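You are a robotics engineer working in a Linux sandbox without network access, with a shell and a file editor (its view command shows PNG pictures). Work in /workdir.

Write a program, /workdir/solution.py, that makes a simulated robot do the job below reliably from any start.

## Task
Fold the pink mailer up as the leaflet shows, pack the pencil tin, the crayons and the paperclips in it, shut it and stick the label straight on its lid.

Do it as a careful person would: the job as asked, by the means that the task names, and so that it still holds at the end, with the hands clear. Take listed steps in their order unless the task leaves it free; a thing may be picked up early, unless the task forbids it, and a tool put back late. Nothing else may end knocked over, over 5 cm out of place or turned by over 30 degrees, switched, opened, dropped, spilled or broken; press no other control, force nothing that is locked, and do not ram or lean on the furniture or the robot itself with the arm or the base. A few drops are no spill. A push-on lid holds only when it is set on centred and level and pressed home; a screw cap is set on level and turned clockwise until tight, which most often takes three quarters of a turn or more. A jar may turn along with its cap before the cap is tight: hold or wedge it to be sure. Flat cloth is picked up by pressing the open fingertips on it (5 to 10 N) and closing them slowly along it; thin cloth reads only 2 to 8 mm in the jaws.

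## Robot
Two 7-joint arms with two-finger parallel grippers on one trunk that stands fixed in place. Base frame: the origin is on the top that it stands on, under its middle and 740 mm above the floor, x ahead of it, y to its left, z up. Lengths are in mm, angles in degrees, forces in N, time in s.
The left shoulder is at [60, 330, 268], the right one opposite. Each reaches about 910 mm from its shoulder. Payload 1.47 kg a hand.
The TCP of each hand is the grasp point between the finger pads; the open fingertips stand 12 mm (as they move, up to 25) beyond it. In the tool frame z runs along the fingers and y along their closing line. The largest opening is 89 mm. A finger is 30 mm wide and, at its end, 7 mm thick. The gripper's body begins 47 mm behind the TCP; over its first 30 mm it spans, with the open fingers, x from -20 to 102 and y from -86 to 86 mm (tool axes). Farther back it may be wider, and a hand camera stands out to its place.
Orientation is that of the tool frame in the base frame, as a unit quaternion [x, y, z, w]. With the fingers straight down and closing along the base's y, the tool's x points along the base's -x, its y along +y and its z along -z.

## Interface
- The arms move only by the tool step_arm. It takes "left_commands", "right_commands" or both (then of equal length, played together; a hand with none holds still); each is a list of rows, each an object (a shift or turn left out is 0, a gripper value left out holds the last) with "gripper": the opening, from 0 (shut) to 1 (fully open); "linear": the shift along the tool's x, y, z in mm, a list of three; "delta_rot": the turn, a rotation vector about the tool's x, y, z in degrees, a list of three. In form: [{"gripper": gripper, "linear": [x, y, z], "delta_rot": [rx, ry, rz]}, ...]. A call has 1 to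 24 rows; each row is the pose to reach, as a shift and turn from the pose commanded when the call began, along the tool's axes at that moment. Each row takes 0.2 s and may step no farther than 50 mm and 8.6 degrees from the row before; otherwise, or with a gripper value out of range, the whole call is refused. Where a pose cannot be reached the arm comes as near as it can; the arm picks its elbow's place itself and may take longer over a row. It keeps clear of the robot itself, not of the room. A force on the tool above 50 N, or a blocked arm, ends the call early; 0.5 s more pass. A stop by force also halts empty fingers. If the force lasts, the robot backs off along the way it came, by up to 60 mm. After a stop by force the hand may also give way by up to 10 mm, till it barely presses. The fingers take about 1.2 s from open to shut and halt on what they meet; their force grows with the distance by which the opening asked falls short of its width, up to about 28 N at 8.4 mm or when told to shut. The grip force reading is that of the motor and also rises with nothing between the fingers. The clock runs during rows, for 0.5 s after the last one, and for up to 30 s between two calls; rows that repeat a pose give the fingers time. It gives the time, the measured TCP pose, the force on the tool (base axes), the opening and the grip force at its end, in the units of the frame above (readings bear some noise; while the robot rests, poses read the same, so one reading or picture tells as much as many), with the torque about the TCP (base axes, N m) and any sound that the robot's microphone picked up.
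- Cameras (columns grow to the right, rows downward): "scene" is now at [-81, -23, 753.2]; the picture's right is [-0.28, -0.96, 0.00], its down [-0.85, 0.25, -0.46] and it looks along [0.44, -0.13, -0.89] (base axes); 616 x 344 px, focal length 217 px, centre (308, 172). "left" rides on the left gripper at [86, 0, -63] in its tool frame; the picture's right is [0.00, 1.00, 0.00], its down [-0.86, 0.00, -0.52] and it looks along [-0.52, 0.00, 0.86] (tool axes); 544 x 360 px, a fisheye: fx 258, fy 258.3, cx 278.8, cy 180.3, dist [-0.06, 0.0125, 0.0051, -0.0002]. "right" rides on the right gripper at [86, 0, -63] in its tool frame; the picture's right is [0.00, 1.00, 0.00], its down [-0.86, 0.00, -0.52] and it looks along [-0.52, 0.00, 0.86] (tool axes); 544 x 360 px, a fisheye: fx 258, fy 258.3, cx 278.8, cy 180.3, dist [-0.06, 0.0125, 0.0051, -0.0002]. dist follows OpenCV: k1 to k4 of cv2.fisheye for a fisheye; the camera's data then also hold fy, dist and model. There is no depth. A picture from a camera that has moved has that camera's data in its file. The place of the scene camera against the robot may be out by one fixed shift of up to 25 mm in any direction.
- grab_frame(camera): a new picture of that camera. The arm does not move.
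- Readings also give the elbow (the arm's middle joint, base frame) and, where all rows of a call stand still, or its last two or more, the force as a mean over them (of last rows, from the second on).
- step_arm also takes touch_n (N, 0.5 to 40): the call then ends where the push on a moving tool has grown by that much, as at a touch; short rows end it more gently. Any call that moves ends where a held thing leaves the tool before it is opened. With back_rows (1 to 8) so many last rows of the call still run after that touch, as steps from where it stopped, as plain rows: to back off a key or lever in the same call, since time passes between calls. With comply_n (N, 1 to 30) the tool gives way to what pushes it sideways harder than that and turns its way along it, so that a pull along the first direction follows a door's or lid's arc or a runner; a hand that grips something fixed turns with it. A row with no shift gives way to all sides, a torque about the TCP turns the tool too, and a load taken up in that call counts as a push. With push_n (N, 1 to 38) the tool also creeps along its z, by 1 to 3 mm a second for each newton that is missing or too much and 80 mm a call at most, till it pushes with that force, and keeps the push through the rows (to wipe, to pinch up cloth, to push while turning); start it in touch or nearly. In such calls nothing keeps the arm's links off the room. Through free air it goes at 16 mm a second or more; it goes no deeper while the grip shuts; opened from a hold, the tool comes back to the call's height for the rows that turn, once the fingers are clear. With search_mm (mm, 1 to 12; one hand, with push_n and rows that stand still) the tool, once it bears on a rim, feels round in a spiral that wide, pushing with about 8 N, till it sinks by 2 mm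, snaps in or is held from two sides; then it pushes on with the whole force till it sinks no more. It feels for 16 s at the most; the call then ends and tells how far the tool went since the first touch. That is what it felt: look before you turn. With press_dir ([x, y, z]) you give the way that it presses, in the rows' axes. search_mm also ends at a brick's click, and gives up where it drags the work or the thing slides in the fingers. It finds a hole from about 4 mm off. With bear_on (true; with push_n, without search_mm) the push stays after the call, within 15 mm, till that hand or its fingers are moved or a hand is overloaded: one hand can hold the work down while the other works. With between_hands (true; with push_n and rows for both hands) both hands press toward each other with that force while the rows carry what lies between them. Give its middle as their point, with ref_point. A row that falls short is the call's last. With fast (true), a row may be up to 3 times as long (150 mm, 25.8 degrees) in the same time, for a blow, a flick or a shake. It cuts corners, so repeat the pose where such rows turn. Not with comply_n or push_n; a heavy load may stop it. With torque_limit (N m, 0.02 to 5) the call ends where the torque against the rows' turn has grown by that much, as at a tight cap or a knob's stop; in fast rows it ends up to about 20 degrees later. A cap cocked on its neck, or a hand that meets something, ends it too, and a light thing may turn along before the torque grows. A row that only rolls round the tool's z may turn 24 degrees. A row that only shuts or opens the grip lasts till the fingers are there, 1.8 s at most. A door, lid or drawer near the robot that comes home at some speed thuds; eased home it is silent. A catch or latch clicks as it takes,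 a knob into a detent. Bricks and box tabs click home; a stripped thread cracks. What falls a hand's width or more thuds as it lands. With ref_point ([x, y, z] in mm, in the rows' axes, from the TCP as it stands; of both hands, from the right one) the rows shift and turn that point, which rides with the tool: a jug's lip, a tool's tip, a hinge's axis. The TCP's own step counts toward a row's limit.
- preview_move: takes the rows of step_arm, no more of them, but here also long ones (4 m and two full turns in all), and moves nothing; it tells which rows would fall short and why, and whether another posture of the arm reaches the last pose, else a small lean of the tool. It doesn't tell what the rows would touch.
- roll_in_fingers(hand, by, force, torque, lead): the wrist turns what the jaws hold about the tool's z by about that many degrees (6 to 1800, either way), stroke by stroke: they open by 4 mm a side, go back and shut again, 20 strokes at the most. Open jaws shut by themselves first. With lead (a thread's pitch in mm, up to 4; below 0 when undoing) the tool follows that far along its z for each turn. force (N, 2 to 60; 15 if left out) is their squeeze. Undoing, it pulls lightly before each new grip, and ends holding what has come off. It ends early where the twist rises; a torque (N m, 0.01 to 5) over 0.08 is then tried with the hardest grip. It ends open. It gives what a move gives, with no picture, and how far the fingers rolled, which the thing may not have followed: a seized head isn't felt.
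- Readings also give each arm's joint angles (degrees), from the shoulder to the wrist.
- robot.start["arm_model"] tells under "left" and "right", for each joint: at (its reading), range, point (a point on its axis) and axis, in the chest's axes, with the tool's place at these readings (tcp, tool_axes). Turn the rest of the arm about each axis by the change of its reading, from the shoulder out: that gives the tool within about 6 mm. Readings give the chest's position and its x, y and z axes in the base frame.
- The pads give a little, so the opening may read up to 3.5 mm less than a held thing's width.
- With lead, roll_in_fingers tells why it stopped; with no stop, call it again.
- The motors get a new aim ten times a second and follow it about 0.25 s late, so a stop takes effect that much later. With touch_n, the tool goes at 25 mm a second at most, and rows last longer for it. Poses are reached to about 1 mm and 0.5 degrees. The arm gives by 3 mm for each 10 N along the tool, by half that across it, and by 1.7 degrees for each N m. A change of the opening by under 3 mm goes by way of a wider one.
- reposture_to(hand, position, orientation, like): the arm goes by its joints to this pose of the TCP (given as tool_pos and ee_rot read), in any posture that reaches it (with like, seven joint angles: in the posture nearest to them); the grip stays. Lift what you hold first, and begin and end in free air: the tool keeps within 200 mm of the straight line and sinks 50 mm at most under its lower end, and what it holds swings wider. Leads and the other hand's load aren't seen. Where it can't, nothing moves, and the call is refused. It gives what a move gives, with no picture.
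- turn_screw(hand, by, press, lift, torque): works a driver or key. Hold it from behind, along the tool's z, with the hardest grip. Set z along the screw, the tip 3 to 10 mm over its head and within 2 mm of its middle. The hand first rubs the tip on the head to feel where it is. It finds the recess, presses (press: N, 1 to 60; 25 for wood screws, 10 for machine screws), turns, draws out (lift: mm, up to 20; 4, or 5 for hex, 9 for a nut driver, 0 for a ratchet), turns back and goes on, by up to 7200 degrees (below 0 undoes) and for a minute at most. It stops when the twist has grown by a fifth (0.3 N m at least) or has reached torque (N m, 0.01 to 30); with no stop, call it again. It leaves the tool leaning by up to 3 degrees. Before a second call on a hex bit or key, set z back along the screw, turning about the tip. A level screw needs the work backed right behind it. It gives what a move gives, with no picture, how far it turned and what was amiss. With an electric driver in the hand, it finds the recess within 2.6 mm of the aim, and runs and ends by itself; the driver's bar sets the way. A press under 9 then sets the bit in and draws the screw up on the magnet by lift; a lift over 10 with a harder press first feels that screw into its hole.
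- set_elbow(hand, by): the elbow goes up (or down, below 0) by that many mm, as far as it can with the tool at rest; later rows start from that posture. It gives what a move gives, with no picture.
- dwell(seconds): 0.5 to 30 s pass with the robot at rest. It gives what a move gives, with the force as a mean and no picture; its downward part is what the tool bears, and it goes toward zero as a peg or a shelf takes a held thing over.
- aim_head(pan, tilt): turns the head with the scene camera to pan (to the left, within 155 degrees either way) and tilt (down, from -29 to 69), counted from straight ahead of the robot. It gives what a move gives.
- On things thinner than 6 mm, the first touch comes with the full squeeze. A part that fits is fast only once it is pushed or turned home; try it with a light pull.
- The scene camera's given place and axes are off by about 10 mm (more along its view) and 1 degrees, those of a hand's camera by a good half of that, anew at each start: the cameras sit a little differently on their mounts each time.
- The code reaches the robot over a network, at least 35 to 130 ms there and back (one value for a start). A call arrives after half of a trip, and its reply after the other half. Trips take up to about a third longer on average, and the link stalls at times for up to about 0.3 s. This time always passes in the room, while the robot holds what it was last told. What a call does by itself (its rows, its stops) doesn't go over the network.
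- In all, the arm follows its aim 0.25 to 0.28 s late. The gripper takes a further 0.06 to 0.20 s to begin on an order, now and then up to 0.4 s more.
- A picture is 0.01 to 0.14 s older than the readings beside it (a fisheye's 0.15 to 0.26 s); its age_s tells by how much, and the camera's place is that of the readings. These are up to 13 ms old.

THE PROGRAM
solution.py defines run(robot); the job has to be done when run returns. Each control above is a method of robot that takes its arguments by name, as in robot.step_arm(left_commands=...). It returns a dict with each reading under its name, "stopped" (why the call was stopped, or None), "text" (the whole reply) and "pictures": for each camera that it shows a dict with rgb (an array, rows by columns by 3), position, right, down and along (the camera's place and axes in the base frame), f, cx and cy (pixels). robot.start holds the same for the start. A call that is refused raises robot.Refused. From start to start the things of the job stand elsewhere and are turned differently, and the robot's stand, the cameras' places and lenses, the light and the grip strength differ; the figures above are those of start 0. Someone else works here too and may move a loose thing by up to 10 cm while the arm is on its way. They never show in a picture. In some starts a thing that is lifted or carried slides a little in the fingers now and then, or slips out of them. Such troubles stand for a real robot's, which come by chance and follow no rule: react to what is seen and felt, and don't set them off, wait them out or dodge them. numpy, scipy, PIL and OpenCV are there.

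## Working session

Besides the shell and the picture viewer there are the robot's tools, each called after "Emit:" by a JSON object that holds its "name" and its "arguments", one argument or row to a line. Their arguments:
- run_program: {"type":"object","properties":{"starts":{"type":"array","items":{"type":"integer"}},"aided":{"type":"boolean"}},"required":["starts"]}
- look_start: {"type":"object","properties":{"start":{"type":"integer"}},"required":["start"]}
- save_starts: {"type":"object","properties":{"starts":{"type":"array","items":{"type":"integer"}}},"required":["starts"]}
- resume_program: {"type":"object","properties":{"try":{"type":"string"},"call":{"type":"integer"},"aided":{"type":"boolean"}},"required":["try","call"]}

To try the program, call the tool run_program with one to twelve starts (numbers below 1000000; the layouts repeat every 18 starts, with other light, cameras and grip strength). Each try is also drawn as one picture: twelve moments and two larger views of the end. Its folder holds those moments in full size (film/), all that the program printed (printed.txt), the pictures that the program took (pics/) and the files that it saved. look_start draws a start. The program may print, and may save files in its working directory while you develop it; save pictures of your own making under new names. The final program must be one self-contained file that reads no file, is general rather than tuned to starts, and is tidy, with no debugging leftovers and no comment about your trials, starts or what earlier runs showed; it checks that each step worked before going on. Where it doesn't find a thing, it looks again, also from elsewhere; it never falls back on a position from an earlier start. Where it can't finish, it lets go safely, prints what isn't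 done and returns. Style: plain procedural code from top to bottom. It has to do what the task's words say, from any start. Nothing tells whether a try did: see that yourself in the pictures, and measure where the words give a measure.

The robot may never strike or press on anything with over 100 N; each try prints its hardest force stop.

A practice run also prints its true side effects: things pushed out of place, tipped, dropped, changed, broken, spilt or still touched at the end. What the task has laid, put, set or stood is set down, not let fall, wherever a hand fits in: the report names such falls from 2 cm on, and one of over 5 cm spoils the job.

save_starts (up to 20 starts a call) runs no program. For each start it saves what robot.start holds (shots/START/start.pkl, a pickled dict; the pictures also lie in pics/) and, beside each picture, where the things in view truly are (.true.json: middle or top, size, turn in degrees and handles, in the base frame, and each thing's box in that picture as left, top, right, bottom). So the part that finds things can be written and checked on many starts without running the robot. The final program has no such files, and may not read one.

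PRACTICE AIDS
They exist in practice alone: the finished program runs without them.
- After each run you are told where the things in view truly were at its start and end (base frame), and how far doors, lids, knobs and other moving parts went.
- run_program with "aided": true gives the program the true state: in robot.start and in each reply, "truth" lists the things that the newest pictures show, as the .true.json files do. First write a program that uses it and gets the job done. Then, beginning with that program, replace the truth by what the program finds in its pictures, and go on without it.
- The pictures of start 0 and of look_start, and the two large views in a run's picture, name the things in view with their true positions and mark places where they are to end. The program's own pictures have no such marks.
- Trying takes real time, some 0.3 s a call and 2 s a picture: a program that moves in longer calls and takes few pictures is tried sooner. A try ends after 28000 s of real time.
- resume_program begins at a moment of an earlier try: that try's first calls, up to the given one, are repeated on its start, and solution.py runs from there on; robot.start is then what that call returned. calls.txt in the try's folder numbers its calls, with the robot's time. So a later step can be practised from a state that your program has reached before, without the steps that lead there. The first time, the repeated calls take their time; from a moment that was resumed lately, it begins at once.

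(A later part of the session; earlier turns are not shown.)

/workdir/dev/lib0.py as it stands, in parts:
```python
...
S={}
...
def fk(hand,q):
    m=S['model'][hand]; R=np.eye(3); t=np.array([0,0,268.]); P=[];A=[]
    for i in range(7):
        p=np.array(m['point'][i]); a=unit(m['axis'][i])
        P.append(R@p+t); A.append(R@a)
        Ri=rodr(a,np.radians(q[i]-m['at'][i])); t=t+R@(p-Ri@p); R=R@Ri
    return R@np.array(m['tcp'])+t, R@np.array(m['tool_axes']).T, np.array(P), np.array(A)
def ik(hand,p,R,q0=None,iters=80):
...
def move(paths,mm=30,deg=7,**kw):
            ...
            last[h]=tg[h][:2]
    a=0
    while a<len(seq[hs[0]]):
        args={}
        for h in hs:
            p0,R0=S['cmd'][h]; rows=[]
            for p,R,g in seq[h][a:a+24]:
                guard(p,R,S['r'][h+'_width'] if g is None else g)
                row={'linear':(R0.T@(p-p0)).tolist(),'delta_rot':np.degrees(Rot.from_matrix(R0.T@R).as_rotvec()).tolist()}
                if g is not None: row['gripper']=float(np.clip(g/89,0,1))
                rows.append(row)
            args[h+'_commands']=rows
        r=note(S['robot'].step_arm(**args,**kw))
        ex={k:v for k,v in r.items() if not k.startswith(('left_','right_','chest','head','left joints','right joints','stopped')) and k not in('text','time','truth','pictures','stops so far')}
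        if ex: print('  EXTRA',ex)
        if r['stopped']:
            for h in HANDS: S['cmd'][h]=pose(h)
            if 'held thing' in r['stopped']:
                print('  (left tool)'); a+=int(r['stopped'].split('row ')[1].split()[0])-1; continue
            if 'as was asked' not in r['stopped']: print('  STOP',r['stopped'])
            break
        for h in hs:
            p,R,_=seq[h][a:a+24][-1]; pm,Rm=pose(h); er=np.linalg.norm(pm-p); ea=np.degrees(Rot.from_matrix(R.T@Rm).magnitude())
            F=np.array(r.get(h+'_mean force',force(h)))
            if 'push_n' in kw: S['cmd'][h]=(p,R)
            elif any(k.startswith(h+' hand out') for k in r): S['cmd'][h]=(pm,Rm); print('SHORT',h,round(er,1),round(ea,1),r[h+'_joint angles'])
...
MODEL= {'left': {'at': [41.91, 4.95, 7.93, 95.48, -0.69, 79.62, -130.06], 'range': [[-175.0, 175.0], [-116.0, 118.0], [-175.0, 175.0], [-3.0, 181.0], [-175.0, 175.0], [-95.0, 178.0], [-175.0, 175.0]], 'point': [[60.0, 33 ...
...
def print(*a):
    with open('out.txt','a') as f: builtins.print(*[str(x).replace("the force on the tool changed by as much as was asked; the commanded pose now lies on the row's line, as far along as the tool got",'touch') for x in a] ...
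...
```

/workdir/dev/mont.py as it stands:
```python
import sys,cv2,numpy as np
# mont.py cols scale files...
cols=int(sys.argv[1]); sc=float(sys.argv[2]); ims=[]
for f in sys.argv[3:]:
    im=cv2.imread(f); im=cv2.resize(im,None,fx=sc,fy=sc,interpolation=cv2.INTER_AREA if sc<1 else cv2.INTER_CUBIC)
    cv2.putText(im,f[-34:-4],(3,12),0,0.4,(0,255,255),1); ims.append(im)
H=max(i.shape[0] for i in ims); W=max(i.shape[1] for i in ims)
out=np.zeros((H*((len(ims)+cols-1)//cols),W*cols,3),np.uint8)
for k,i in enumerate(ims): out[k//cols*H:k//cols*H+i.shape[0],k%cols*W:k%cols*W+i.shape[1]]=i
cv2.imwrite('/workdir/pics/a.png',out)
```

View /workdir/pics/a.png

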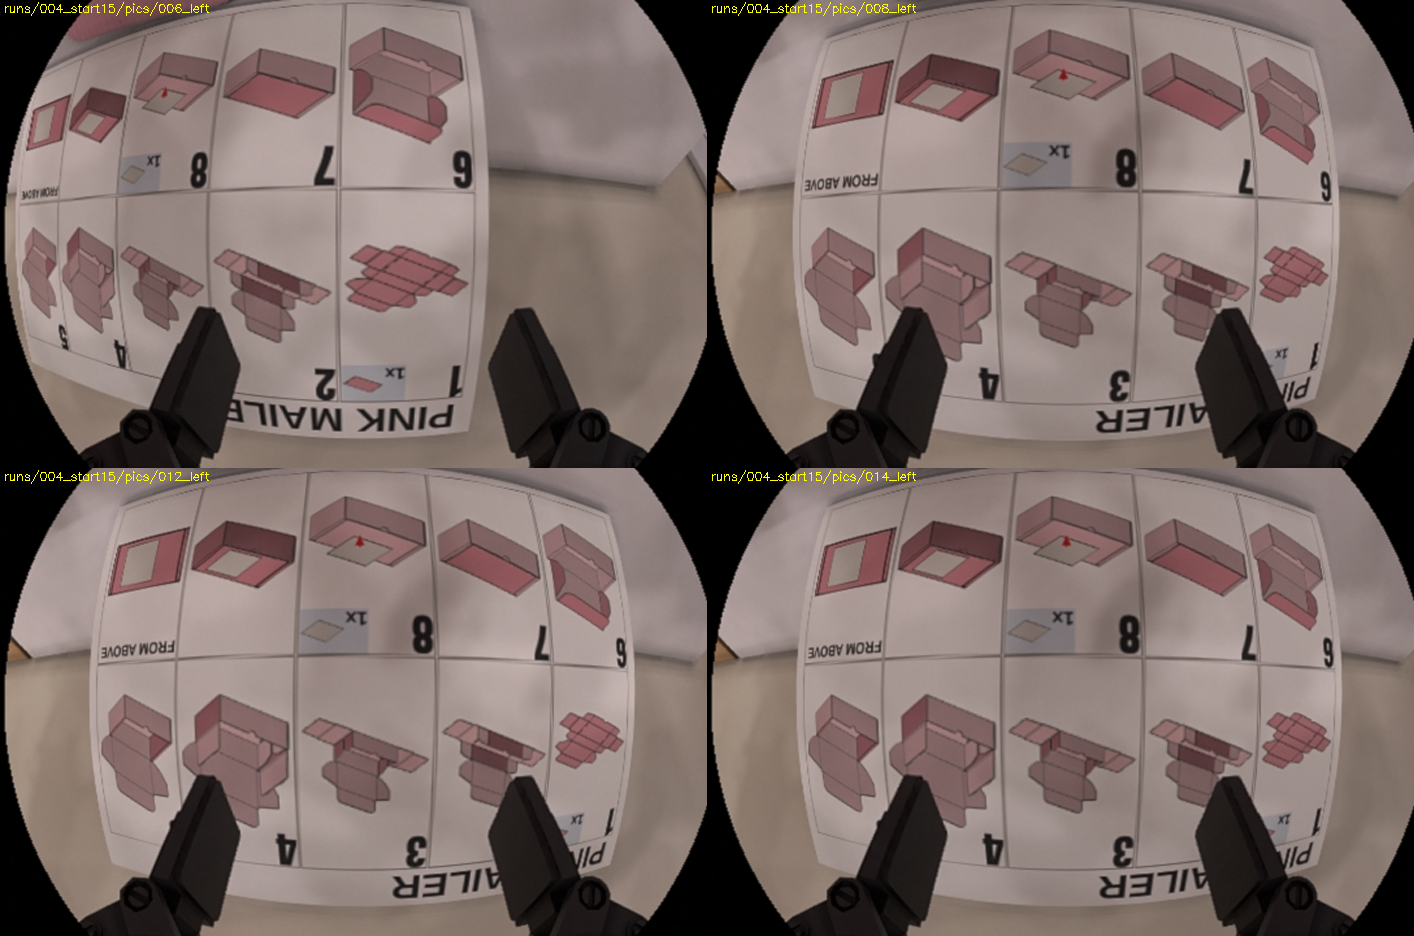

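View /workdir/runs/013_start0/film.png

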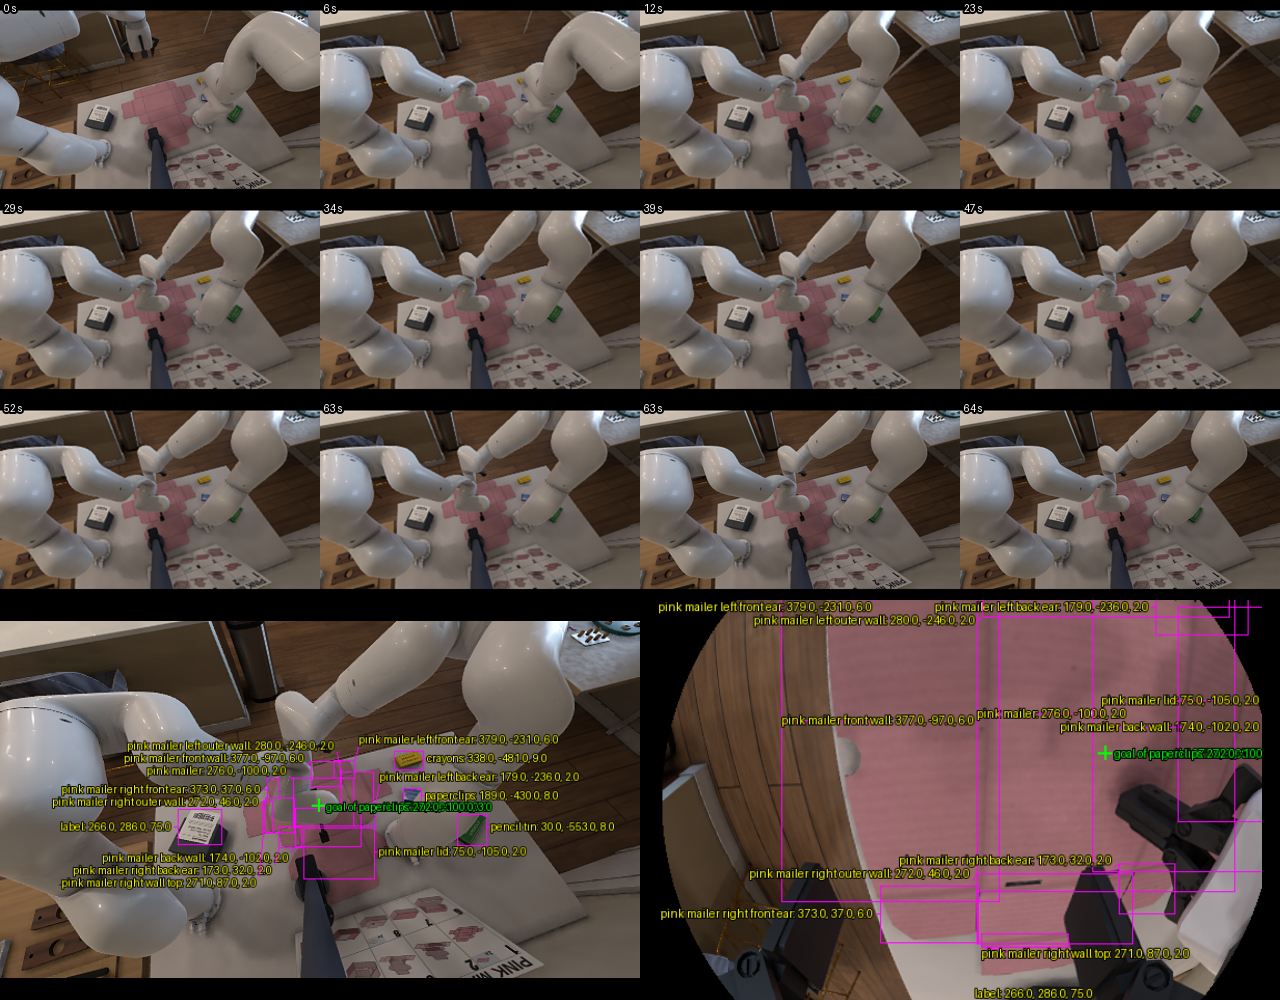

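```bash
cd /workdir && cut -c1-170 runs/005_start0/calls.txt | head -40; python -c "import matplotlib; print(matplotlib.__version__)"; python - <<'E'
import pickle,numpy as np
for s in list(range(0,18,2))+[1000,5003,70004,900005]:
    d=pickle.load(open(f'/workdir/shots/{s}/start.pkl','rb'))
    print(s,d['left_tool_pos'],d['left_joint angles'],d['right_tool_pos'],d['right_joint angles'],d['head pan, tilt'])
print(d.keys()); print({k:(v if k!='rgb' else v.shape) for k,v in d['pictures']['left'].items()})
L=pickle.load(open('/workdir/runs/013_start0/log.pkl','rb')); print(L[5]['text']); print(L[1]['text'])
E
python dev/mont.py 3 1 runs/005_start0/grip-90_0.png runs/005_start0/grip-90_50.png runs/005_start0/grip-90_89.png runs/005_start0/grip0_0.png runs/005_start0/grip0_50.png runs/005_start0/grip0_89.png
```

```text
1 2.3 s reposture_to
2 7.5 s step_arm
3 7.5 s grab_frame
4 8.9 s step_arm
5 8.9 s grab_frame
6 10.7 s step_arm
7 10.7 s grab_frame
8 12.5 s step_arm
9 12.5 s grab_frame
10 15.9 s step_arm
11 18.9 s step_arm
12 18.9 s grab_frame
13 20.5 s step_arm
14 22.6 s step_arm
15 22.7 s grab_frame
16 24.8 s step_arm
17 26.8 s step_arm
18 26.9 s grab_frame
19 30.6 s step_arm
20 34.6 s step_arm
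21 38.1 s step_arm
22 39.2 s dwell
23 39.2 s grab_frame
24 41.0 s step_arm
25 42.1 s dwell
26 42.1 s grab_frame
27 44.1 s step_arm
28 45.1 s dwell
29 45.2 s grab_frame
30 48.7 s step_arm
31 49.8 s dwell
32 49.8 s grab_frame
33 51.6 s step_arm
34 52.6 s dwell
35 52.7 s grab_frame
36 54.6 s step_arm
37 55.7 s dwell
38 55.8 s grab_frame
0 [388.1, -53.0, 323.2] [41.9, 5.0, 7.9, 95.5, -0.7, 79.6, -130.1] [68.3, -730.5, 278.8] [-89.5, -14.9, 0.6, 124.0, 0.2, 70.9, 91.1] [-16.2, 62.4]
2 [389.9, -35.1, 322.1] [42.9, 2.5, 5.1, 98.6, -0.2, 78.9, -132.0] [68.3, -730.5, 345.2] [-87.7, -15.1, -0.9, 113.3, -0.2, 81.7, 91.4] [-16.6, 66.4]
4 [482.1, 443.1, 299.1] [-50.7, -9.9, 32.9, 114.1, 5.5, 74.3, 160.3] [462.9, 3.1, 235.8] [27.3, 10.1, 13.3, 103.6, -2.5, 66.6, -138.6] [16.4, 67.8]
6 [419.7, 484.3, 300.1] [-42.2, -17.8, 16.4, 122.4, 5.1, 74.8, 152.1] [462.3, 18.9, 236.5] [29.8, 11.9, 12.3, 101.0, -2.7, 67.3, -137.1] [20.8, 66.7]
8 [461.7, -33.9, 237.8] [38.3, 13.5, 4.3, 98.5, -1.1, 68.1, -137.1] [68.2, -730.4, 268.0] [-87.6, -14.6, -1.1, 125.6, -0.3, 69.0, 91.4] [-30.9, 70.8]
10 [382.0, 383.9, 292.3] [-36.1, -32.4, 20.9, 133.8, 11.3, 77.1, 159.2] [462.5, -13.4, 263.4] [25.8, 7.1, 13.2, 102.7, -1.7, 70.3, -140.5] [22.7, 65.8]
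12 [379.0, 265.5, 304.7] [49.9, -35.6, -29.0, 131.7, -16.6, 80.8, -151.7] [462.2, -24.5, 245.2] [20.3, 6.4, 17.8, 106.8, -2.1, 67.2, -141.2] [13.8, 70.9]
14 [507.2, -11.6, 276.9] [20.7, 17.8, 20.1, 87.3, -6.2, 75.9, -138.5] [68.3, -730.5, 251.6] [-87.5, -14.1, -1.2, 127.7, -0.3, 66.3, 91.5] [-17.7, 61.3]
16 [460.8, -43.1, 215.4] [33.8, 15.6, 10.3, 99.6, -3.1, 65.1, -135.0] [68.3, -730.4, 345.1] [-88.1, -15.1, -0.6, 113.4, -0.2, 81.7, 91.3] [-21.4, 69.0]
1000 [433.5, 390.6, 289.8] [-34.9, -21.1, 21.9, 126.2, 8.1, 73.7, 163.4] [462.6, 20.4, 270.5] [31.2, 11.2, 11.0, 96.4, -2.2, 72.7, -137.4] [23.0, 63.5]
5003 [415.3, 406.2, 243.8] [-48.0, -25.1, 31.5, 135.0, 13.9, 67.5, 155.6] [389.0, -47.5, 315.8] [36.6, -9.0, 3.7, 112.1, 0.6, 76.8, -139.8] [28.1, 66.2]
70004 [390.0, -36.4, 297.5] [43.5, 2.7, 4.6, 102.4, -0.2, 75.0, -131.8] [68.4, -730.4, 288.7] [-87.3, -15.1, -1.3, 122.6, -0.4, 72.5, 91.5] [-11.6, 66.6]
900005 [462.9, -2.6, 333.7] [28.0, 9.0, 12.8, 88.9, -2.0, 82.3, -139.1] [68.2, -730.5, 284.9] [-87.5, -15.0, -1.2, 123.1, -0.3, 71.9, 91.5] [-18.1, 60.9]
dict_keys(['stopped', 'text', 'time', 'left_tool_pos', 'left_ee_rot', 'left_contact_force', 'left_wrist_torque', 'left_width', 'left_grip_force', 'left_joint angles', 'left_elbow', 'right_tool_pos', 'right_ee_rot', 'right_contact_force', 'right_wrist_torque', 'right_width', 'right_grip_force', 'right_joint angles', 'right_elbow', 'chest position', 'chest axes', 'head pan, tilt', 'pictures', 'arm_model'])
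{'position': array([375.4,  -1.6, 397.7]), 'right': array([ 1.e-04,  1.e+00, -5.e-04]), 'down': array([8.559e-01, 2.000e-04, 5.172e-01]), 'along': array([ 5.172e-01, -5.000e-04, -8.559e-01]), 'f': 258.0, 'cx': 278.8, 'cy': 180.3, 'fy': 258.3, 'dist': array([-0.06  ,  0.0125,  0.0051, -0.0002]), 'model': 'fisheye', 'age_s': 0.195, 'rgb': (360, 544, 3)}
time: 7.1
left_tool_pos: [238.7, -69.8, 30.8]
left_ee_rot: [-0.01, 0.977, 0.0, 0.215]
left_contact_force: [-6.7, 6.5, 21.0]
left_mean force: [-5.05, 5.69, 17.65]
left_still pressing with: 22
left_wrist_torque: [0.22, 0.24, -0.02]
left_width: 0.0
left_grip_force: 22.6
left_joint angles: [54.9, 15.4, 17.4, 137.2, -57.6, 33.9, -56.8]
left_elbow: [121.8, 217.3, 539.6]
right_tool_pos: [68.2, -730.5, 278.8]
right_ee_rot: [0.0, 1.0, 0.0, 0.0]
right_contact_force: [1.1, -0.2, -0.4]
right_mean force: [-0.17, 0.07, -0.17]
right_wrist_torque: [0.01, 0.04, -0.01]
right_width: 89.1
right_grip_force: 0.0
right_joint angles: [-89.4, -14.9, 0.6, 124.0, 0.2, 70.9, 91.1]
right_elbow: [57.6, -305.7, 565.1]
left joints allow a turn about the tool's z of: [120.0, -240.0]
chest position: [0.2, 0.0, 268.0]
chest axes: [[1.0, 0.0, 0.0002], [0.0, 1.0, 0.0], [-0.0002, 0.0, 1.0]]
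head pan, tilt: [-16.2, 62.4]
time: 1.8
left_tool_pos: [238.5, -67.5, 141.5]
left_ee_rot: [-0.014, 0.976, 0.002, 0.217]
left_contact_force: [0.7, 0.1, 0.0]
left_wrist_torque: [-0.04, -0.01, 0.03]
left_width: 88.6
left_grip_force: 0.1
left_joint angles: [54.6, -2.2, 20.3, 137.7, -35.3, 43.8, -77.7]
left_elbow: [68.0, 290.1, 561.8]
right_tool_pos: [68.2, -730.5, 278.8]
right_ee_rot: [0.0, 1.0, 0.0, 0.0]
right_contact_force: [-0.2, -0.6, 0.5]
right_wrist_torque: [0.0, 0.03, 0.01]
right_width: 89.1
right_grip_force: 0.0
right_joint angles: [-89.5, -14.9, 0.6, 124.0, 0.2, 70.9, 91.0]
right_elbow: [60.2, -306.8, 566.9]
chest position: [0.2, 0.0, 268.0]
chest axes: [[1.0, 0.0, 0.0], [0.0, 1.0, 0.0], [0.0, 0.0, 1.0]]
head pan, tilt: [-16.2, 62.4]Traceback (most recent call last):
  File "<string>", line 1, in <module>
    import matplotlib; print(matplotlib.__version__)
    ^^^^^^^^^^^^^^^^^
ModuleNotFoundError: No module named 'matplotlib'
```

View /workdir/pics/a.png

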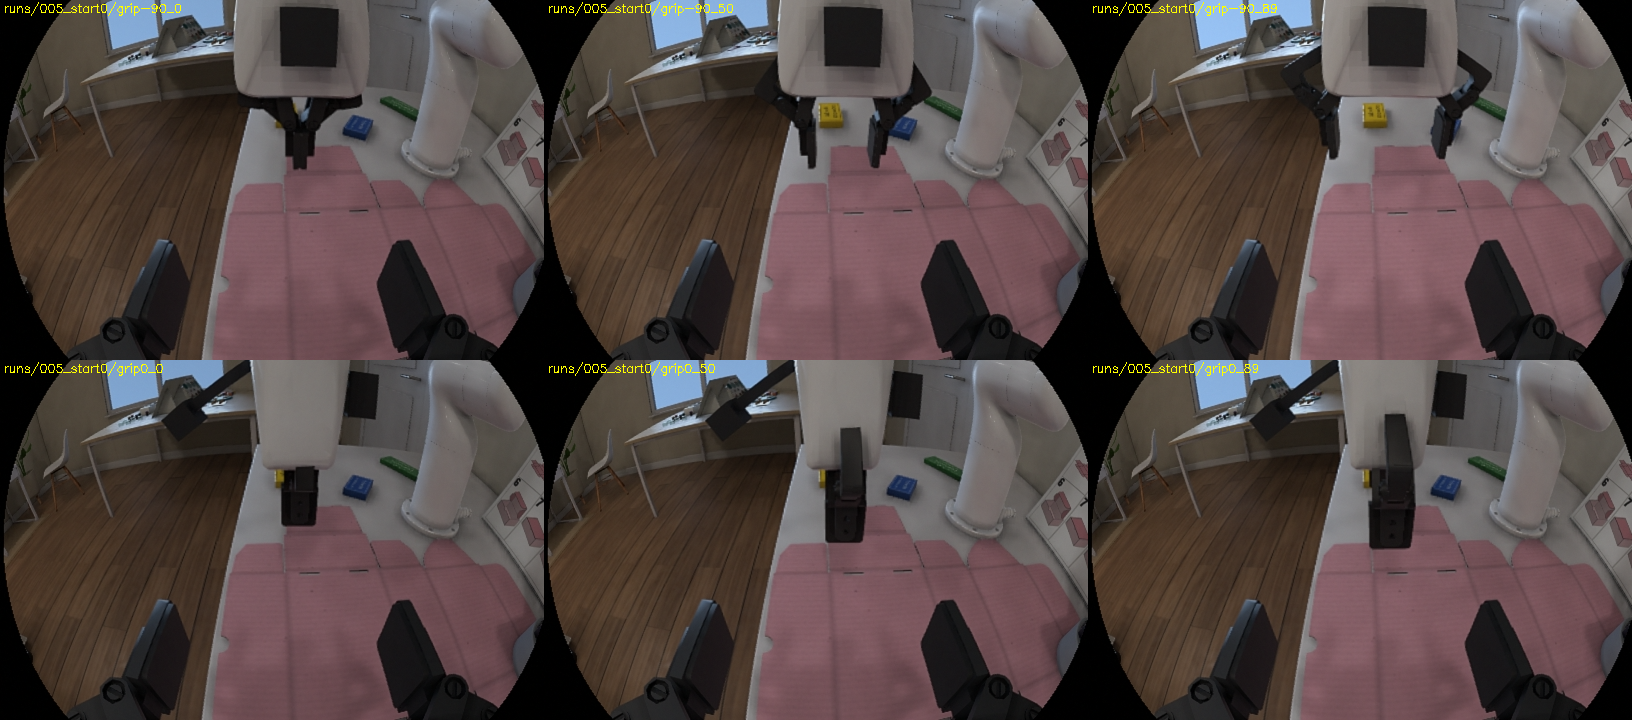

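```bash
cd /workdir && cat > dev/core.py <<'E'
"""Fold the pink mailer, pack it, shut it and label it.

Lengths are in mm, angles in degrees, forces in N. Poses are 4 x 4 matrices.
The mailer's own frame has its origin on the table under the middle of its floor,
u along its length, v toward its lid and z up.
"""
from types import SimpleNamespace

import cv2
import numpy as np
from scipy.optimize import least_squares
from scipy.spatial.transform import Rotation

HANDS = ('left', 'right')
OTHER = {'left': 'right', 'right': 'left'}
OPEN = 89.0
U, V, UP = np.eye(3)

st = SimpleNamespace()


class Failed(Exception):
    """A step did not work, and the job cannot go on."""


# ---------------------------------------------------------------- geometry

def sin(degrees):
    return np.sin(np.radians(degrees))


def cos(degrees):
    return np.cos(np.radians(degrees))


def unit(vector):
    vector = np.asarray(vector, float)
    return vector / np.linalg.norm(vector)


def heading(vector):
    return np.degrees(np.arctan2(vector[1], vector[0]))


def wrap(angle, period=360):
    return (angle + period / 2) % period - period / 2


def pose(place=(0, 0, 0), axes=np.eye(3)):
    result = np.eye(4)
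    result[:3, :3] = axes
    result[:3, 3] = place
    return result


def spin(vector):
    """Axes turned by a rotation vector."""
    return Rotation.from_rotvec(vector, degrees=True).as_matrix()


def spin_of(axes):
    return Rotation.from_matrix(axes).as_rotvec(degrees=True)


def turn_about(point, vector):
    axes = spin(vector)
    return pose(np.asarray(point, float) - axes @ point, axes)


def flat_pose(x, y, yaw, z=0.0):
    return pose((x, y, z), spin(UP * yaw))


def carry(frame, points):
    return np.asarray(points, float) @ frame[:3, :3].T + frame[:3, 3]


def tool_axes(along, camera):
    """Axes of a hand whose fingers point along one way, with its camera toward another."""
    z = unit(along)
    x = unit(camera - z * np.dot(camera, z))
    return np.column_stack([x, np.cross(z, x), z])


def tip_reach(opening):
    """How far the fingertips stand beyond the TCP: the fingers swing on links 55 mm long."""
    return np.sqrt(55 ** 2 - (opening / 2 - 9) ** 2) - 30


def tips_at(point, axes, opening=0.0, finger=None):
    """The hand's pose and opening that put the middle of the fingertips at a point.

    With finger (a direction), the inner edge of the fingertip on that side goes there instead.
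    """
    side = 0 if finger is None else np.sign(np.dot(finger, axes[:, 1]))
    return pose(point - axes @ [0, side * opening / 2, tip_reach(opening)], axes), opening


# ---------------------------------------------------------------- the arms' postures

def forward(hand, joints):
    """Tool places, tool axes, joint places and joint axes for an array of postures."""
    model = st.model[hand]
    axes = np.tile(np.eye(3), (len(joints), 1, 1))
    shift = np.tile(st.chest, (len(joints), 1))
    points, directions = [], []
    for i, (point, axis) in enumerate(zip(np.array(model['point']), map(unit, model['axis']))):
        points.append(axes @ point + shift)
        directions.append(axes @ axis)
        cross = np.cross(np.eye(3), axis)
        angle = (joints[:, i] - model['at'][i])[:, None, None]
        axes = axes @ (np.eye(3) + sin(angle) * cross + (1 - cos(angle)) * (cross @ cross))
        shift = points[-1] - axes @ point
    return (axes @ model['tcp'] + shift, axes @ np.transpose(model['tool_axes']),
            np.stack(points, 1), np.stack(directions, 1))


def inverse(hand, target, seeds, rounds):
    """The postures near the seeds that reach a pose, and by how much each one misses it."""
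    low, high = np.transpose(st.model[hand]['range'])
    joints = np.array(seeds, float)
    for _ in range(rounds):
        place, axes, points, directions = forward(hand, joints)
        twist = np.radians(spin_of(target[:3, :3] @ axes.transpose(0, 2, 1)))
        error = np.hstack([(target[:3, 3] - place) / 300, twist])
        rates = np.concatenate([np.cross(directions, place[:, None] - points) / 300, directions], 2)
        gram = rates.transpose(0, 2, 1) @ rates + 1e-3 * np.eye(6)
        step = np.degrees(rates @ np.linalg.solve(gram, error[..., None]))[..., 0]
        step /= np.maximum(1, abs(step).max(1, keepdims=True) / 20)
        joints = np.clip(joints + step, low + 3, high - 3)
    return joints, 300 * np.linalg.norm(error, axis=1)


def arm_balls(hand, joints, opening):
    """Balls that fill an arm from its shoulder to its knuckles: middles for each posture, and radii."""
    place, axes, points, directions = forward(hand, joints)
    shoulder, upper, elbow, wrist, flange = (points[:, i] for i in (1, 2, 3, 4, 6))
    fore = directions[:, 4] * np.sign(np.sum(directions[:, 4] * (wrist - elbow), 1, keepdims=True))
    balls = [(shoulder + (upper - shoulder) * part, 65) for part in (0.35, 0.7)] + [(elbow, 70)]
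    balls += [(wrist - fore * back, 50) for back in (240, 160, 80, 0)]
    balls += [(flange - axes[:, :, 2] * back, 48) for back in (95, 35)]
    knuckle = 34 + 0.36 * opening
    for spot, radius in (((0, 0, -120), 54), ((0, 18, -75), 38), ((0, -18, -75), 38), ((90, 0, -80), 25),
                         ((0, knuckle, -55), 20), ((0, -knuckle, -55), 20)):
        balls.append((place + axes @ spot, radius))
    return np.stack([ball[0] for ball in balls], 1), np.array([ball[1] for ball in balls])


def block_distance(points, block):
    """Distance of points from a block, given as its pose, half sizes and the radius that rounds it."""
    frame, half, radius = block
    beyond = abs((points - frame[:3, 3]) @ frame[:3, :3]) - half
    return np.linalg.norm(np.maximum(beyond, 0), axis=-1) + np.minimum(beyond.max(-1), 0) - radius


def robot_blocks():
    """The fixed parts of the robot: the arms' columns, and the camera's mast with its foot and head."""
    blocks = [(pose(st.chest * [1, 1, 0.5] + st.model[hand]['point'][0]), (0, 0, 134), 70) for hand in HANDS]
    return blocks + [(pose((-25, 0, 400)), (0, 0, 400), 24), (pose((-10, 0, 40)), (0, 0, 55), 55),
                     (pose((-60, 0, 750)), (0, 0, 0), 90)]


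def room_around(hand, joints, opening, blocks=(), load=0.0):
    """For each posture, the least room between the arm and the robot, the table and what stands on it.

    With load, a ball of that radius at the TCP has to keep clear too.
    """
    middles, radii = arm_balls(hand, joints, opening)
    if load:
        middles = np.concatenate([middles, forward(hand, joints)[0][:, None]], 1)
        radii = np.append(radii, load)
    other = OTHER[hand]
    other_middles, other_radii = arm_balls(other, posture(other)[None], width(other))
    gaps = np.linalg.norm(middles[:, :, None] - other_middles[0], axis=-1) - other_radii
    gaps = np.minimum(gaps.min(-1), middles[..., 2] + 20)
    for block in [*robot_blocks(), *st.furniture, *blocks]:
        gaps[:, 2:] = np.minimum(gaps[:, 2:], block_distance(middles[:, 2:], block))
    return (gaps - radii).min(1)


def rate_postures(hand, path):
    """Postures for the first pose of a path, best first, each with the least margin that it keeps along the path."""
    first = path[0][0]
    model = st.model[hand]
    low, high = np.transpose(model['range'])
    swing = model['axis'][0][2] * heading(first[:3, 3] - 247 * first[:3, 2] - model['point'][0])
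    joints = np.array([[swing - elbow, -10, elbow, 125, roll, bend, twist]
                       for elbow in (0, -35, 35, -70, 70)
                       for roll, bend in ((0, 60), (-80, 50), (80, 50), (-80, -40), (80, -40), (0, -30))
                       for twist in (-110, 0, 110)] + [posture(hand)])
    starts, margin = None, np.inf
    for target, opening in path:
        before = joints
        joints, miss = inverse(hand, target, joints, 30 if starts is None else 12)
        if starts is None:
            starts = before = joints
        margin = np.minimum.reduce([
            np.broadcast_to(margin, miss.shape), 60 - 30 * miss, 130 - abs(joints - before).max(1),
            2 * np.minimum(joints - low, high - joints).min(1) - 6, 2 * abs(joints[:, 5]) + 5,
            room_around(hand, joints, opening) + 15])
    cost = (0.15 * abs(starts[:, 2]) + 0.2 * np.maximum(abs(starts[:, 1]) - 40, 0) + 6 * (starts[:, 5] < 0)
            + 0.04 * abs(starts - posture(hand)).max(1) - np.minimum(margin, 45))
    order = np.argsort(cost)
    return starts[order], margin[order]


# ---------------------------------------------------------------- moving

def note(reply):
    """Keep the readings of a reply. A stop sets both hands' aims back to where they are."""
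    st.reading = reply
    if reply['stopped']:
        st.aim = {hand: tool_pose(hand) for hand in HANDS}
    return reply


def tool_pose(hand):
    return pose(st.reading[hand + '_tool_pos'], Rotation.from_quat(st.reading[hand + '_ee_rot']).as_matrix())


def posture(hand):
    return np.array(st.reading[hand + '_joint angles'])


def width(hand):
    return st.reading[hand + '_width']


def force(hand):
    return np.array(st.reading.get(hand + '_mean force', st.reading[hand + '_contact_force']))


def move(hand, path, step=40.0, rest=0, **options):
    """Take a hand along a path of (pose, opening) in steps of at most so many mm; tell whether it stopped early.

    The last pose is held for rest more rows, which gives a mean force.
    """
    rows, last = [], st.aim[hand]
    for target, opening in path:
        shift = target[:3, 3] - last[:3, 3]
        twist = spin_of(last[:3, :3].T @ target[:3, :3])
        count = int(max(np.linalg.norm(shift) / step, np.linalg.norm(twist) / 8)) + 1
        rows += [(pose(last[:3, 3] + shift * part, last[:3, :3] @ spin(twist * part)), opening)
                 for part in np.arange(1, count + 1) / count]
        last = target
    rows += rows[-1:] * rest
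    while rows:
        count = len(rows) if len(rows) <= 24 else min(24, len(rows) - rest - 1)
        origin = np.linalg.inv(st.aim[hand])
        commands = [{'linear': (origin @ target)[:3, 3].tolist(),
                     'delta_rot': spin_of((origin @ target)[:3, :3]).tolist(),
                     'gripper': float(np.clip(opening / OPEN, 0, 1))} for target, opening in rows[:count]]
        reply = note(st.robot.step_arm(**{hand + '_commands': commands}, **options))
        st.opening[hand] = rows[count - 1][1]
        if reply['stopped']:
            if 'held thing' not in reply['stopped']:
                return True
            gaps = [np.linalg.norm((target - st.aim[hand])[:3] * [50, 50, 50, 1]) for target, _ in rows[:count]]
            count = int(np.argmin(gaps))
        elif any(key.startswith(hand + ' hand out of reach') for key in reply):
            st.aim[hand] = tool_pose(hand)
            return True
        else:
            st.aim[hand] = rows[count - 1][0]
        rows = rows[count:]
    return False


def settle(hand):
    """In free air, take the hand's measured pose for its aim if the two have come apart."""
    gap = np.linalg.inv(st.aim[hand]) @ tool_pose(hand)
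    if np.linalg.norm(gap[:3, 3]) > 1 or np.linalg.norm(spin_of(gap[:3, :3])) > 0.5:
        st.aim[hand] = tool_pose(hand)


def shift(hand, by, opening=None, **options):
    opening = st.opening[hand] if opening is None else opening
    return move(hand, [(pose(by) @ st.aim[hand], opening)], **options)


def grip(hand, opening):
    shift(hand, (0, 0, 0), opening)
    return width(hand)


def reposture(hand, joints, target=None):
    """Go by the joints to a posture; tell whether the arm got there."""
    if target is None:
        place, axes = forward(hand, joints[None])[:2]
        target = pose(place[0], axes[0])
    try:
        reply = note(st.robot.reposture_to(
            hand=hand, position=target[:3, 3].tolist(), like=joints.tolist(),
            orientation=Rotation.from_matrix(target[:3, :3]).as_quat().tolist()))
    except st.robot.Refused:
        return False
    if not reply['stopped']:
        st.aim[hand] = target
        settle(hand)
    return not reply['stopped']


def routes(hand, goal, load):
    """Ways from the arm's posture to another, as the postures passed on the way, the best one first."""
    now = posture(hand)

    def raised(joints, by):
        place, axes = forward(hand, joints[None])[:2]
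        return inverse(hand, pose(place[0] + by * UP, axes[0]), joints[None], 12)[0][0]

    def upright(joints):
        return np.array([joints[0] + joints[2], -20, 0, 105, joints[4] / 2, 80, joints[6]])

    ways = [[]] + [[raised((now + goal) / 2, by)] for by in (80, 180)]
    ways += [[raised(now, up), raised(goal, down)] for up, down in ((100, 100), (60, 200), (200, 60), (220, 220))]
    ways += [[upright((now + goal) / 2)], [raised(now, 150), upright((now + goal) / 2), raised(goal, 150)]]
    costs = []
    for way in ways:
        stops = [now, *way, goal]
        track = np.vstack([np.linspace(a, b, 16) for a, b in zip(stops, stops[1:])])
        room = room_around(hand, track, width(hand), mailer_blocks(), load)
        from_ends = [room[end] + 0.5 * abs(track - track[end]).max(1) for end in (0, -1)]
        lack = np.minimum(np.minimum(*from_ends), 35) - room
        costs.append(max(lack.max(), 5) + 2 * len(way))
    return [ways[i] for i in np.argsort(costs)]


def travel(hand, path, load=40.0):
    """Bring a hand through free air to the start of a path, in a posture that suits the whole path."""
    target, opening = path[0]
    postures, margins = rate_postures(hand, path)
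    if margins[0] < -25:
        raise Failed(f'the {hand} hand cannot reach its work')
    if abs(opening - st.opening[hand]) > 1:
        grip(hand, opening)
    for attempt in range(6):
        way = routes(hand, postures[0], load)[attempt]
        if all(reposture(hand, joints) for joints in way) and reposture(hand, postures[0], target):
            return
    raise Failed(f'the {hand} arm found no way to its work')


def park(hand):
    """Bring a hand, shut, high in front of its own shoulder, where its camera sees that half of the table."""
    shoulder = st.model[hand]['point'][0]
    travel(hand, [(pose((shoulder[0] + 340, shoulder[1] * 1.1, 340), tool_axes(-UP, U)), 0)])

E
cat > dev/dbg.py <<'E'

# ================================================================ DEV ONLY
import pickle, builtins, time as _time, traceback
LOG=[]; TR={}
def P(*a):
    with open('out.txt','a') as f: builtins.print(*a,file=f)
class Spy:
    def __init__(s,r):
        s.r=r; s.start=dict(r.start); s.Refused=r.Refused; s.n=0; s.t=r.start.get('time',0)
        s.start.setdefault('arm_model',MODEL); s.seen(s.start)
    def seen(s,r):
        s.t=r.get('time',s.t)
        for t in r.get('truth',[]): TR[t['name'].replace('pink mailer ','')]=dict(t,t=s.t)
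    def __getattr__(s,name):
        def f(**kw):
            try: r=getattr(s.r,name)(**kw)
            except s.r.Refused as e:
                s.n+=1; P(f'  #{s.n} REFUSED',name,str(e)[:150],np.round(kw.get('position',0)),np.round(kw.get('like',0))); raise
            s.n+=1; s.seen(r)
            LOG.append((s.n,name,kw,{k:v for k,v in r.items() if k not in('pictures','text')}))
            ex={k:v for k,v in r.items() if not k.startswith(('left_','right_','chest','head','left joints','right joints','stopped','stops so')) and k not in('text','time','truth','pictures')}
            if ex: P(f'  #{s.n} EXTRA',str(ex)[:250])
            if r.get('stopped') and 'as was asked' not in r['stopped']: P(f'  #{s.n} STOP',r['stopped'][:130])
            if name=='reposture_to':
                d=np.array(r[kw['hand']+'_joint angles'])-kw['like']
                if abs(d).max()>15: P(f'  #{s.n} posture',kw['hand'],np.round(kw['like']),'got',r[kw['hand']+'_joint angles'])
            return r
        return f
def snap(c,name):
    r=st.robot.grab_frame(camera=c); p=r['pictures'][c]
    pickle.dump((p,{k:v for k,v in st.reading.items() if k not in('pictures','text')},dict(TR)),open(name+'.pkl','wb')); cv2.imwrite(name+'.png',p['rgb'][:,:,::-1])
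    return p
def dev_init(robot):
    robot=Spy(robot)
    st.robot=robot; st.model=robot.start['arm_model']; st.reading=robot.start
    if 'left_tool_pos' not in robot.start: st.reading=robot.dwell(seconds=0.5)
    st.chest=np.array(st.reading['chest position']); st.furniture=[]
    st.aim={h:tool_pose(h) for h in HANDS}; st.opening={h:(OPEN if width(h)>87 else width(h)) for h in HANDS}
def run(robot):
    t0=_time.time(); dev_init(robot)
    try: main()
    except Exception: P(traceback.format_exc()[-900:])
    P('end',st.reading['time'],'real',round(_time.time()-t0),'cpu',round(_time.process_time()))
    pickle.dump(LOG,open('log.pkl','wb'))
E
grep '^MODEL' dev/lib0.py >> dev/dbg.py
cat > dev/x1.py <<'E'
def mailer_blocks(): return []
def main():
    for h in sorted(HANDS,key=lambda h:-abs(tool_pose(h)[1,3])): park(h)
    for h in HANDS: snap(h,'park_'+h)
    note(st.robot.aim_head(pan=0,tilt=65)); snap('scene','scene')
    m=TR['pink mailer']; B=flat_pose(*m['centre'][:2],m['yaw'])
    for h in HANDS:
        c=carry(B,(0,40,290)); sh=np.array(st.model[h]['point'][0]); d=(c-sh)*[1,1,0]; r=np.linalg.norm(d); c=c+unit(d)*(np.clip(r,320,520)-r)
        for i,a in enumerate((-90,0,90)):
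            az=heading(d)+a
            travel(h,[(pose(c,tool_axes(-UP,np.array([cos(az),sin(az),0]))),0)]); note(st.robot.dwell(seconds=0.5)); snap(h,f'cal_{h}{i}')
        park(h)
E
cat > b <<'E'
#!/bin/bash
cd /workdir; f=""; for x in "$@"; do f="$f dev/$x.py"; done; cat $f > solution.py; python -c "import ast;ast.parse(open('/workdir/solution.py').read())"; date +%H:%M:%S
E
chmod +x b; ./b core dbg x1
cat > dev/fake.py <<'E'
import sys,pickle,numpy as np,os
sys.path.insert(0,'/workdir'); os.makedirs('/tmp/fk',exist_ok=True); os.chdir('/tmp/fk')
import solution as S, json, glob
from scipy.spatial.transform import Rotation
def truth(s):
    T={}
    for f in glob.glob(f'/workdir/shots/{s}/pics/*.true.json'):
        for t in json.load(open(f))['things']: T[t['name']]=t
    return list(T.values())
class Fake:
    class Refused(Exception): pass
    def __init__(s,n):
        s.start=pickle.load(open(f'/workdir/shots/{n}/start.pkl','rb')); s.start['truth']=truth(n); s.r={k:v for k,v in s.start.items() if k not in('pictures','arm_model')}
    def put(s,h,T,q):
        q,miss=S.inverse(h,T,np.array([q]),10)
        s.r=dict(s.r); s.r[h+'_tool_pos']=T[:3,3].tolist(); s.r[h+'_ee_rot']=Rotation.from_matrix(T[:3,:3]).as_quat().tolist(); s.r[h+'_joint angles']=q[0].round(1).tolist()
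    def reposture_to(s,hand,position,orientation,like):
        s.put(hand,S.pose(position,Rotation.from_quat(orientation).as_matrix()),like); s.r['time']+=2; print('rep',hand,np.round(position),np.round(like)); return s.r
    def step_arm(s,**kw):
        for h in S.HANDS:
            if h+'_commands' in kw:
                T0=S.pose(s.r[h+'_tool_pos'],Rotation.from_quat(s.r[h+'_ee_rot']).as_matrix())
                for c in kw[h+'_commands']:
                    s.put(h,T0@S.pose(c['linear'],S.spin(c['delta_rot'])),s.r[h+'_joint angles']); s.r[h+'_width']=c['gripper']*89; s.r['time']+=.2
        return s.r
    def dwell(s,**k): return s.r
    def aim_head(s,**k): return s.r
    def grab_frame(s,camera): return {'pictures':{camera:s.start['pictures'][camera]}}
if __name__=='__main__':
    for n in sys.argv[1:]:
        open('out.txt','w'); S.run(Fake(int(n))); print(open('out.txt').read())
E
python dev/fake.py 0 15 12
```

```text
13:58:33
rep right [ 400. -363.  340.] [ -5. -27.  -0. 124.  -0.  83.  -5.]
rep left [400. 363. 340.] [ -5. -27.  -0. 124.  -0.  83.  -5.]
rep left [234. -98. 290.] [ 69.  -3.  -1. 110.  -0.  73. -90.]
rep left [234. -98. 290.] [ 68.  -3.   0. 110.   0.  73.   0.]
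rep left [234. -98. 290.] [ 67.  -3.   1. 110.   0.  73.  90.]
rep left [400. 363. 340.] [ -5. -27.  -0. 124.  -0.  83.  -5.]
rep right [252. -74. 290.] [ 52. -31.   1. 135.   1.  76.  89.]
rep right [252. -74. 290.] [ 53. -31.   0. 135.  -0.  76.   0.]
rep right [252. -74. 290.] [ 55. -31.  -1. 135.  -1.  76. -89.]
rep right [ 400. -363.  340.] [ -5. -27.  -0. 124.  -0.  83.  -5.]
end 20.4 real 1 cpu 2

rep right [ 400. -363.  340.] [ -5. -27.  -0. 124.  -0.  83.  -5.]
rep left [400. 363. 340.] [ -5. -27.  -0. 124.  -0.  83.  -5.]
rep left [ 153. -153.  290.] [ 79.   3.  -0. 104.   0.  74. -90.]
rep left [ 153. -153.  290.] [ 79.   3.  -0. 104.   0.  74.  -0.]
rep left [ 153. -153.  290.] [ 79.   3.   0. 104.  -0.  74.  90.]
rep left [400. 363. 340.] [ -5. -27.  -0. 124.  -0.  83.  -5.]
rep right [209. -47. 290.] [ 61. -31.   1. 135.   1.  76.  89.]
rep right [209. -47. 290.] [ 62. -31.  -0. 135.  -0.  76.  -0.]
rep right [209. -47. 290.] [ 64. -31.  -1. 135.  -1.  76. -89.]
rep right [ 400. -363.  340.] [ -5. -27.  -0. 124.  -0.  83.  -5.]
end 20.4 real 1 cpu 3

rep left [400. 363. 340.] [ -5. -27.  -0. 124.  -0.  83.  -5.]
rep right [ 400. -363.  340.] [ -5. -27.  -0. 124.  -0.  83.  -5.]
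rep left [277.  95. 290.] [ 49. -31.  -1. 136.  -1.  76. -89.]
rep left [277.  95. 290.] [ 47. -31.   0. 136.   0.  76.   0.]
rep left [277.  95. 290.] [ 46. -31.   1. 135.   1.  76.  89.]
rep left [400. 363. 340.] [ -5. -27.  -0. 124.  -0.  83.  -5.]
rep right [208. 169. 290.] [74.  8. -1. 97.  0. 75. 90.]
rep right [208. 169. 290.] [73.  8. -0. 97.  0. 75. -0.]
rep right [208. 169. 290.] [ 73.   8.   1.  97.  -0.  75. -90.]
rep right [ 400. -363.  340.] [ -5. -27.  -0. 124.  -0.  83.  -5.]
end 20.4 real 1 cpu 4
```

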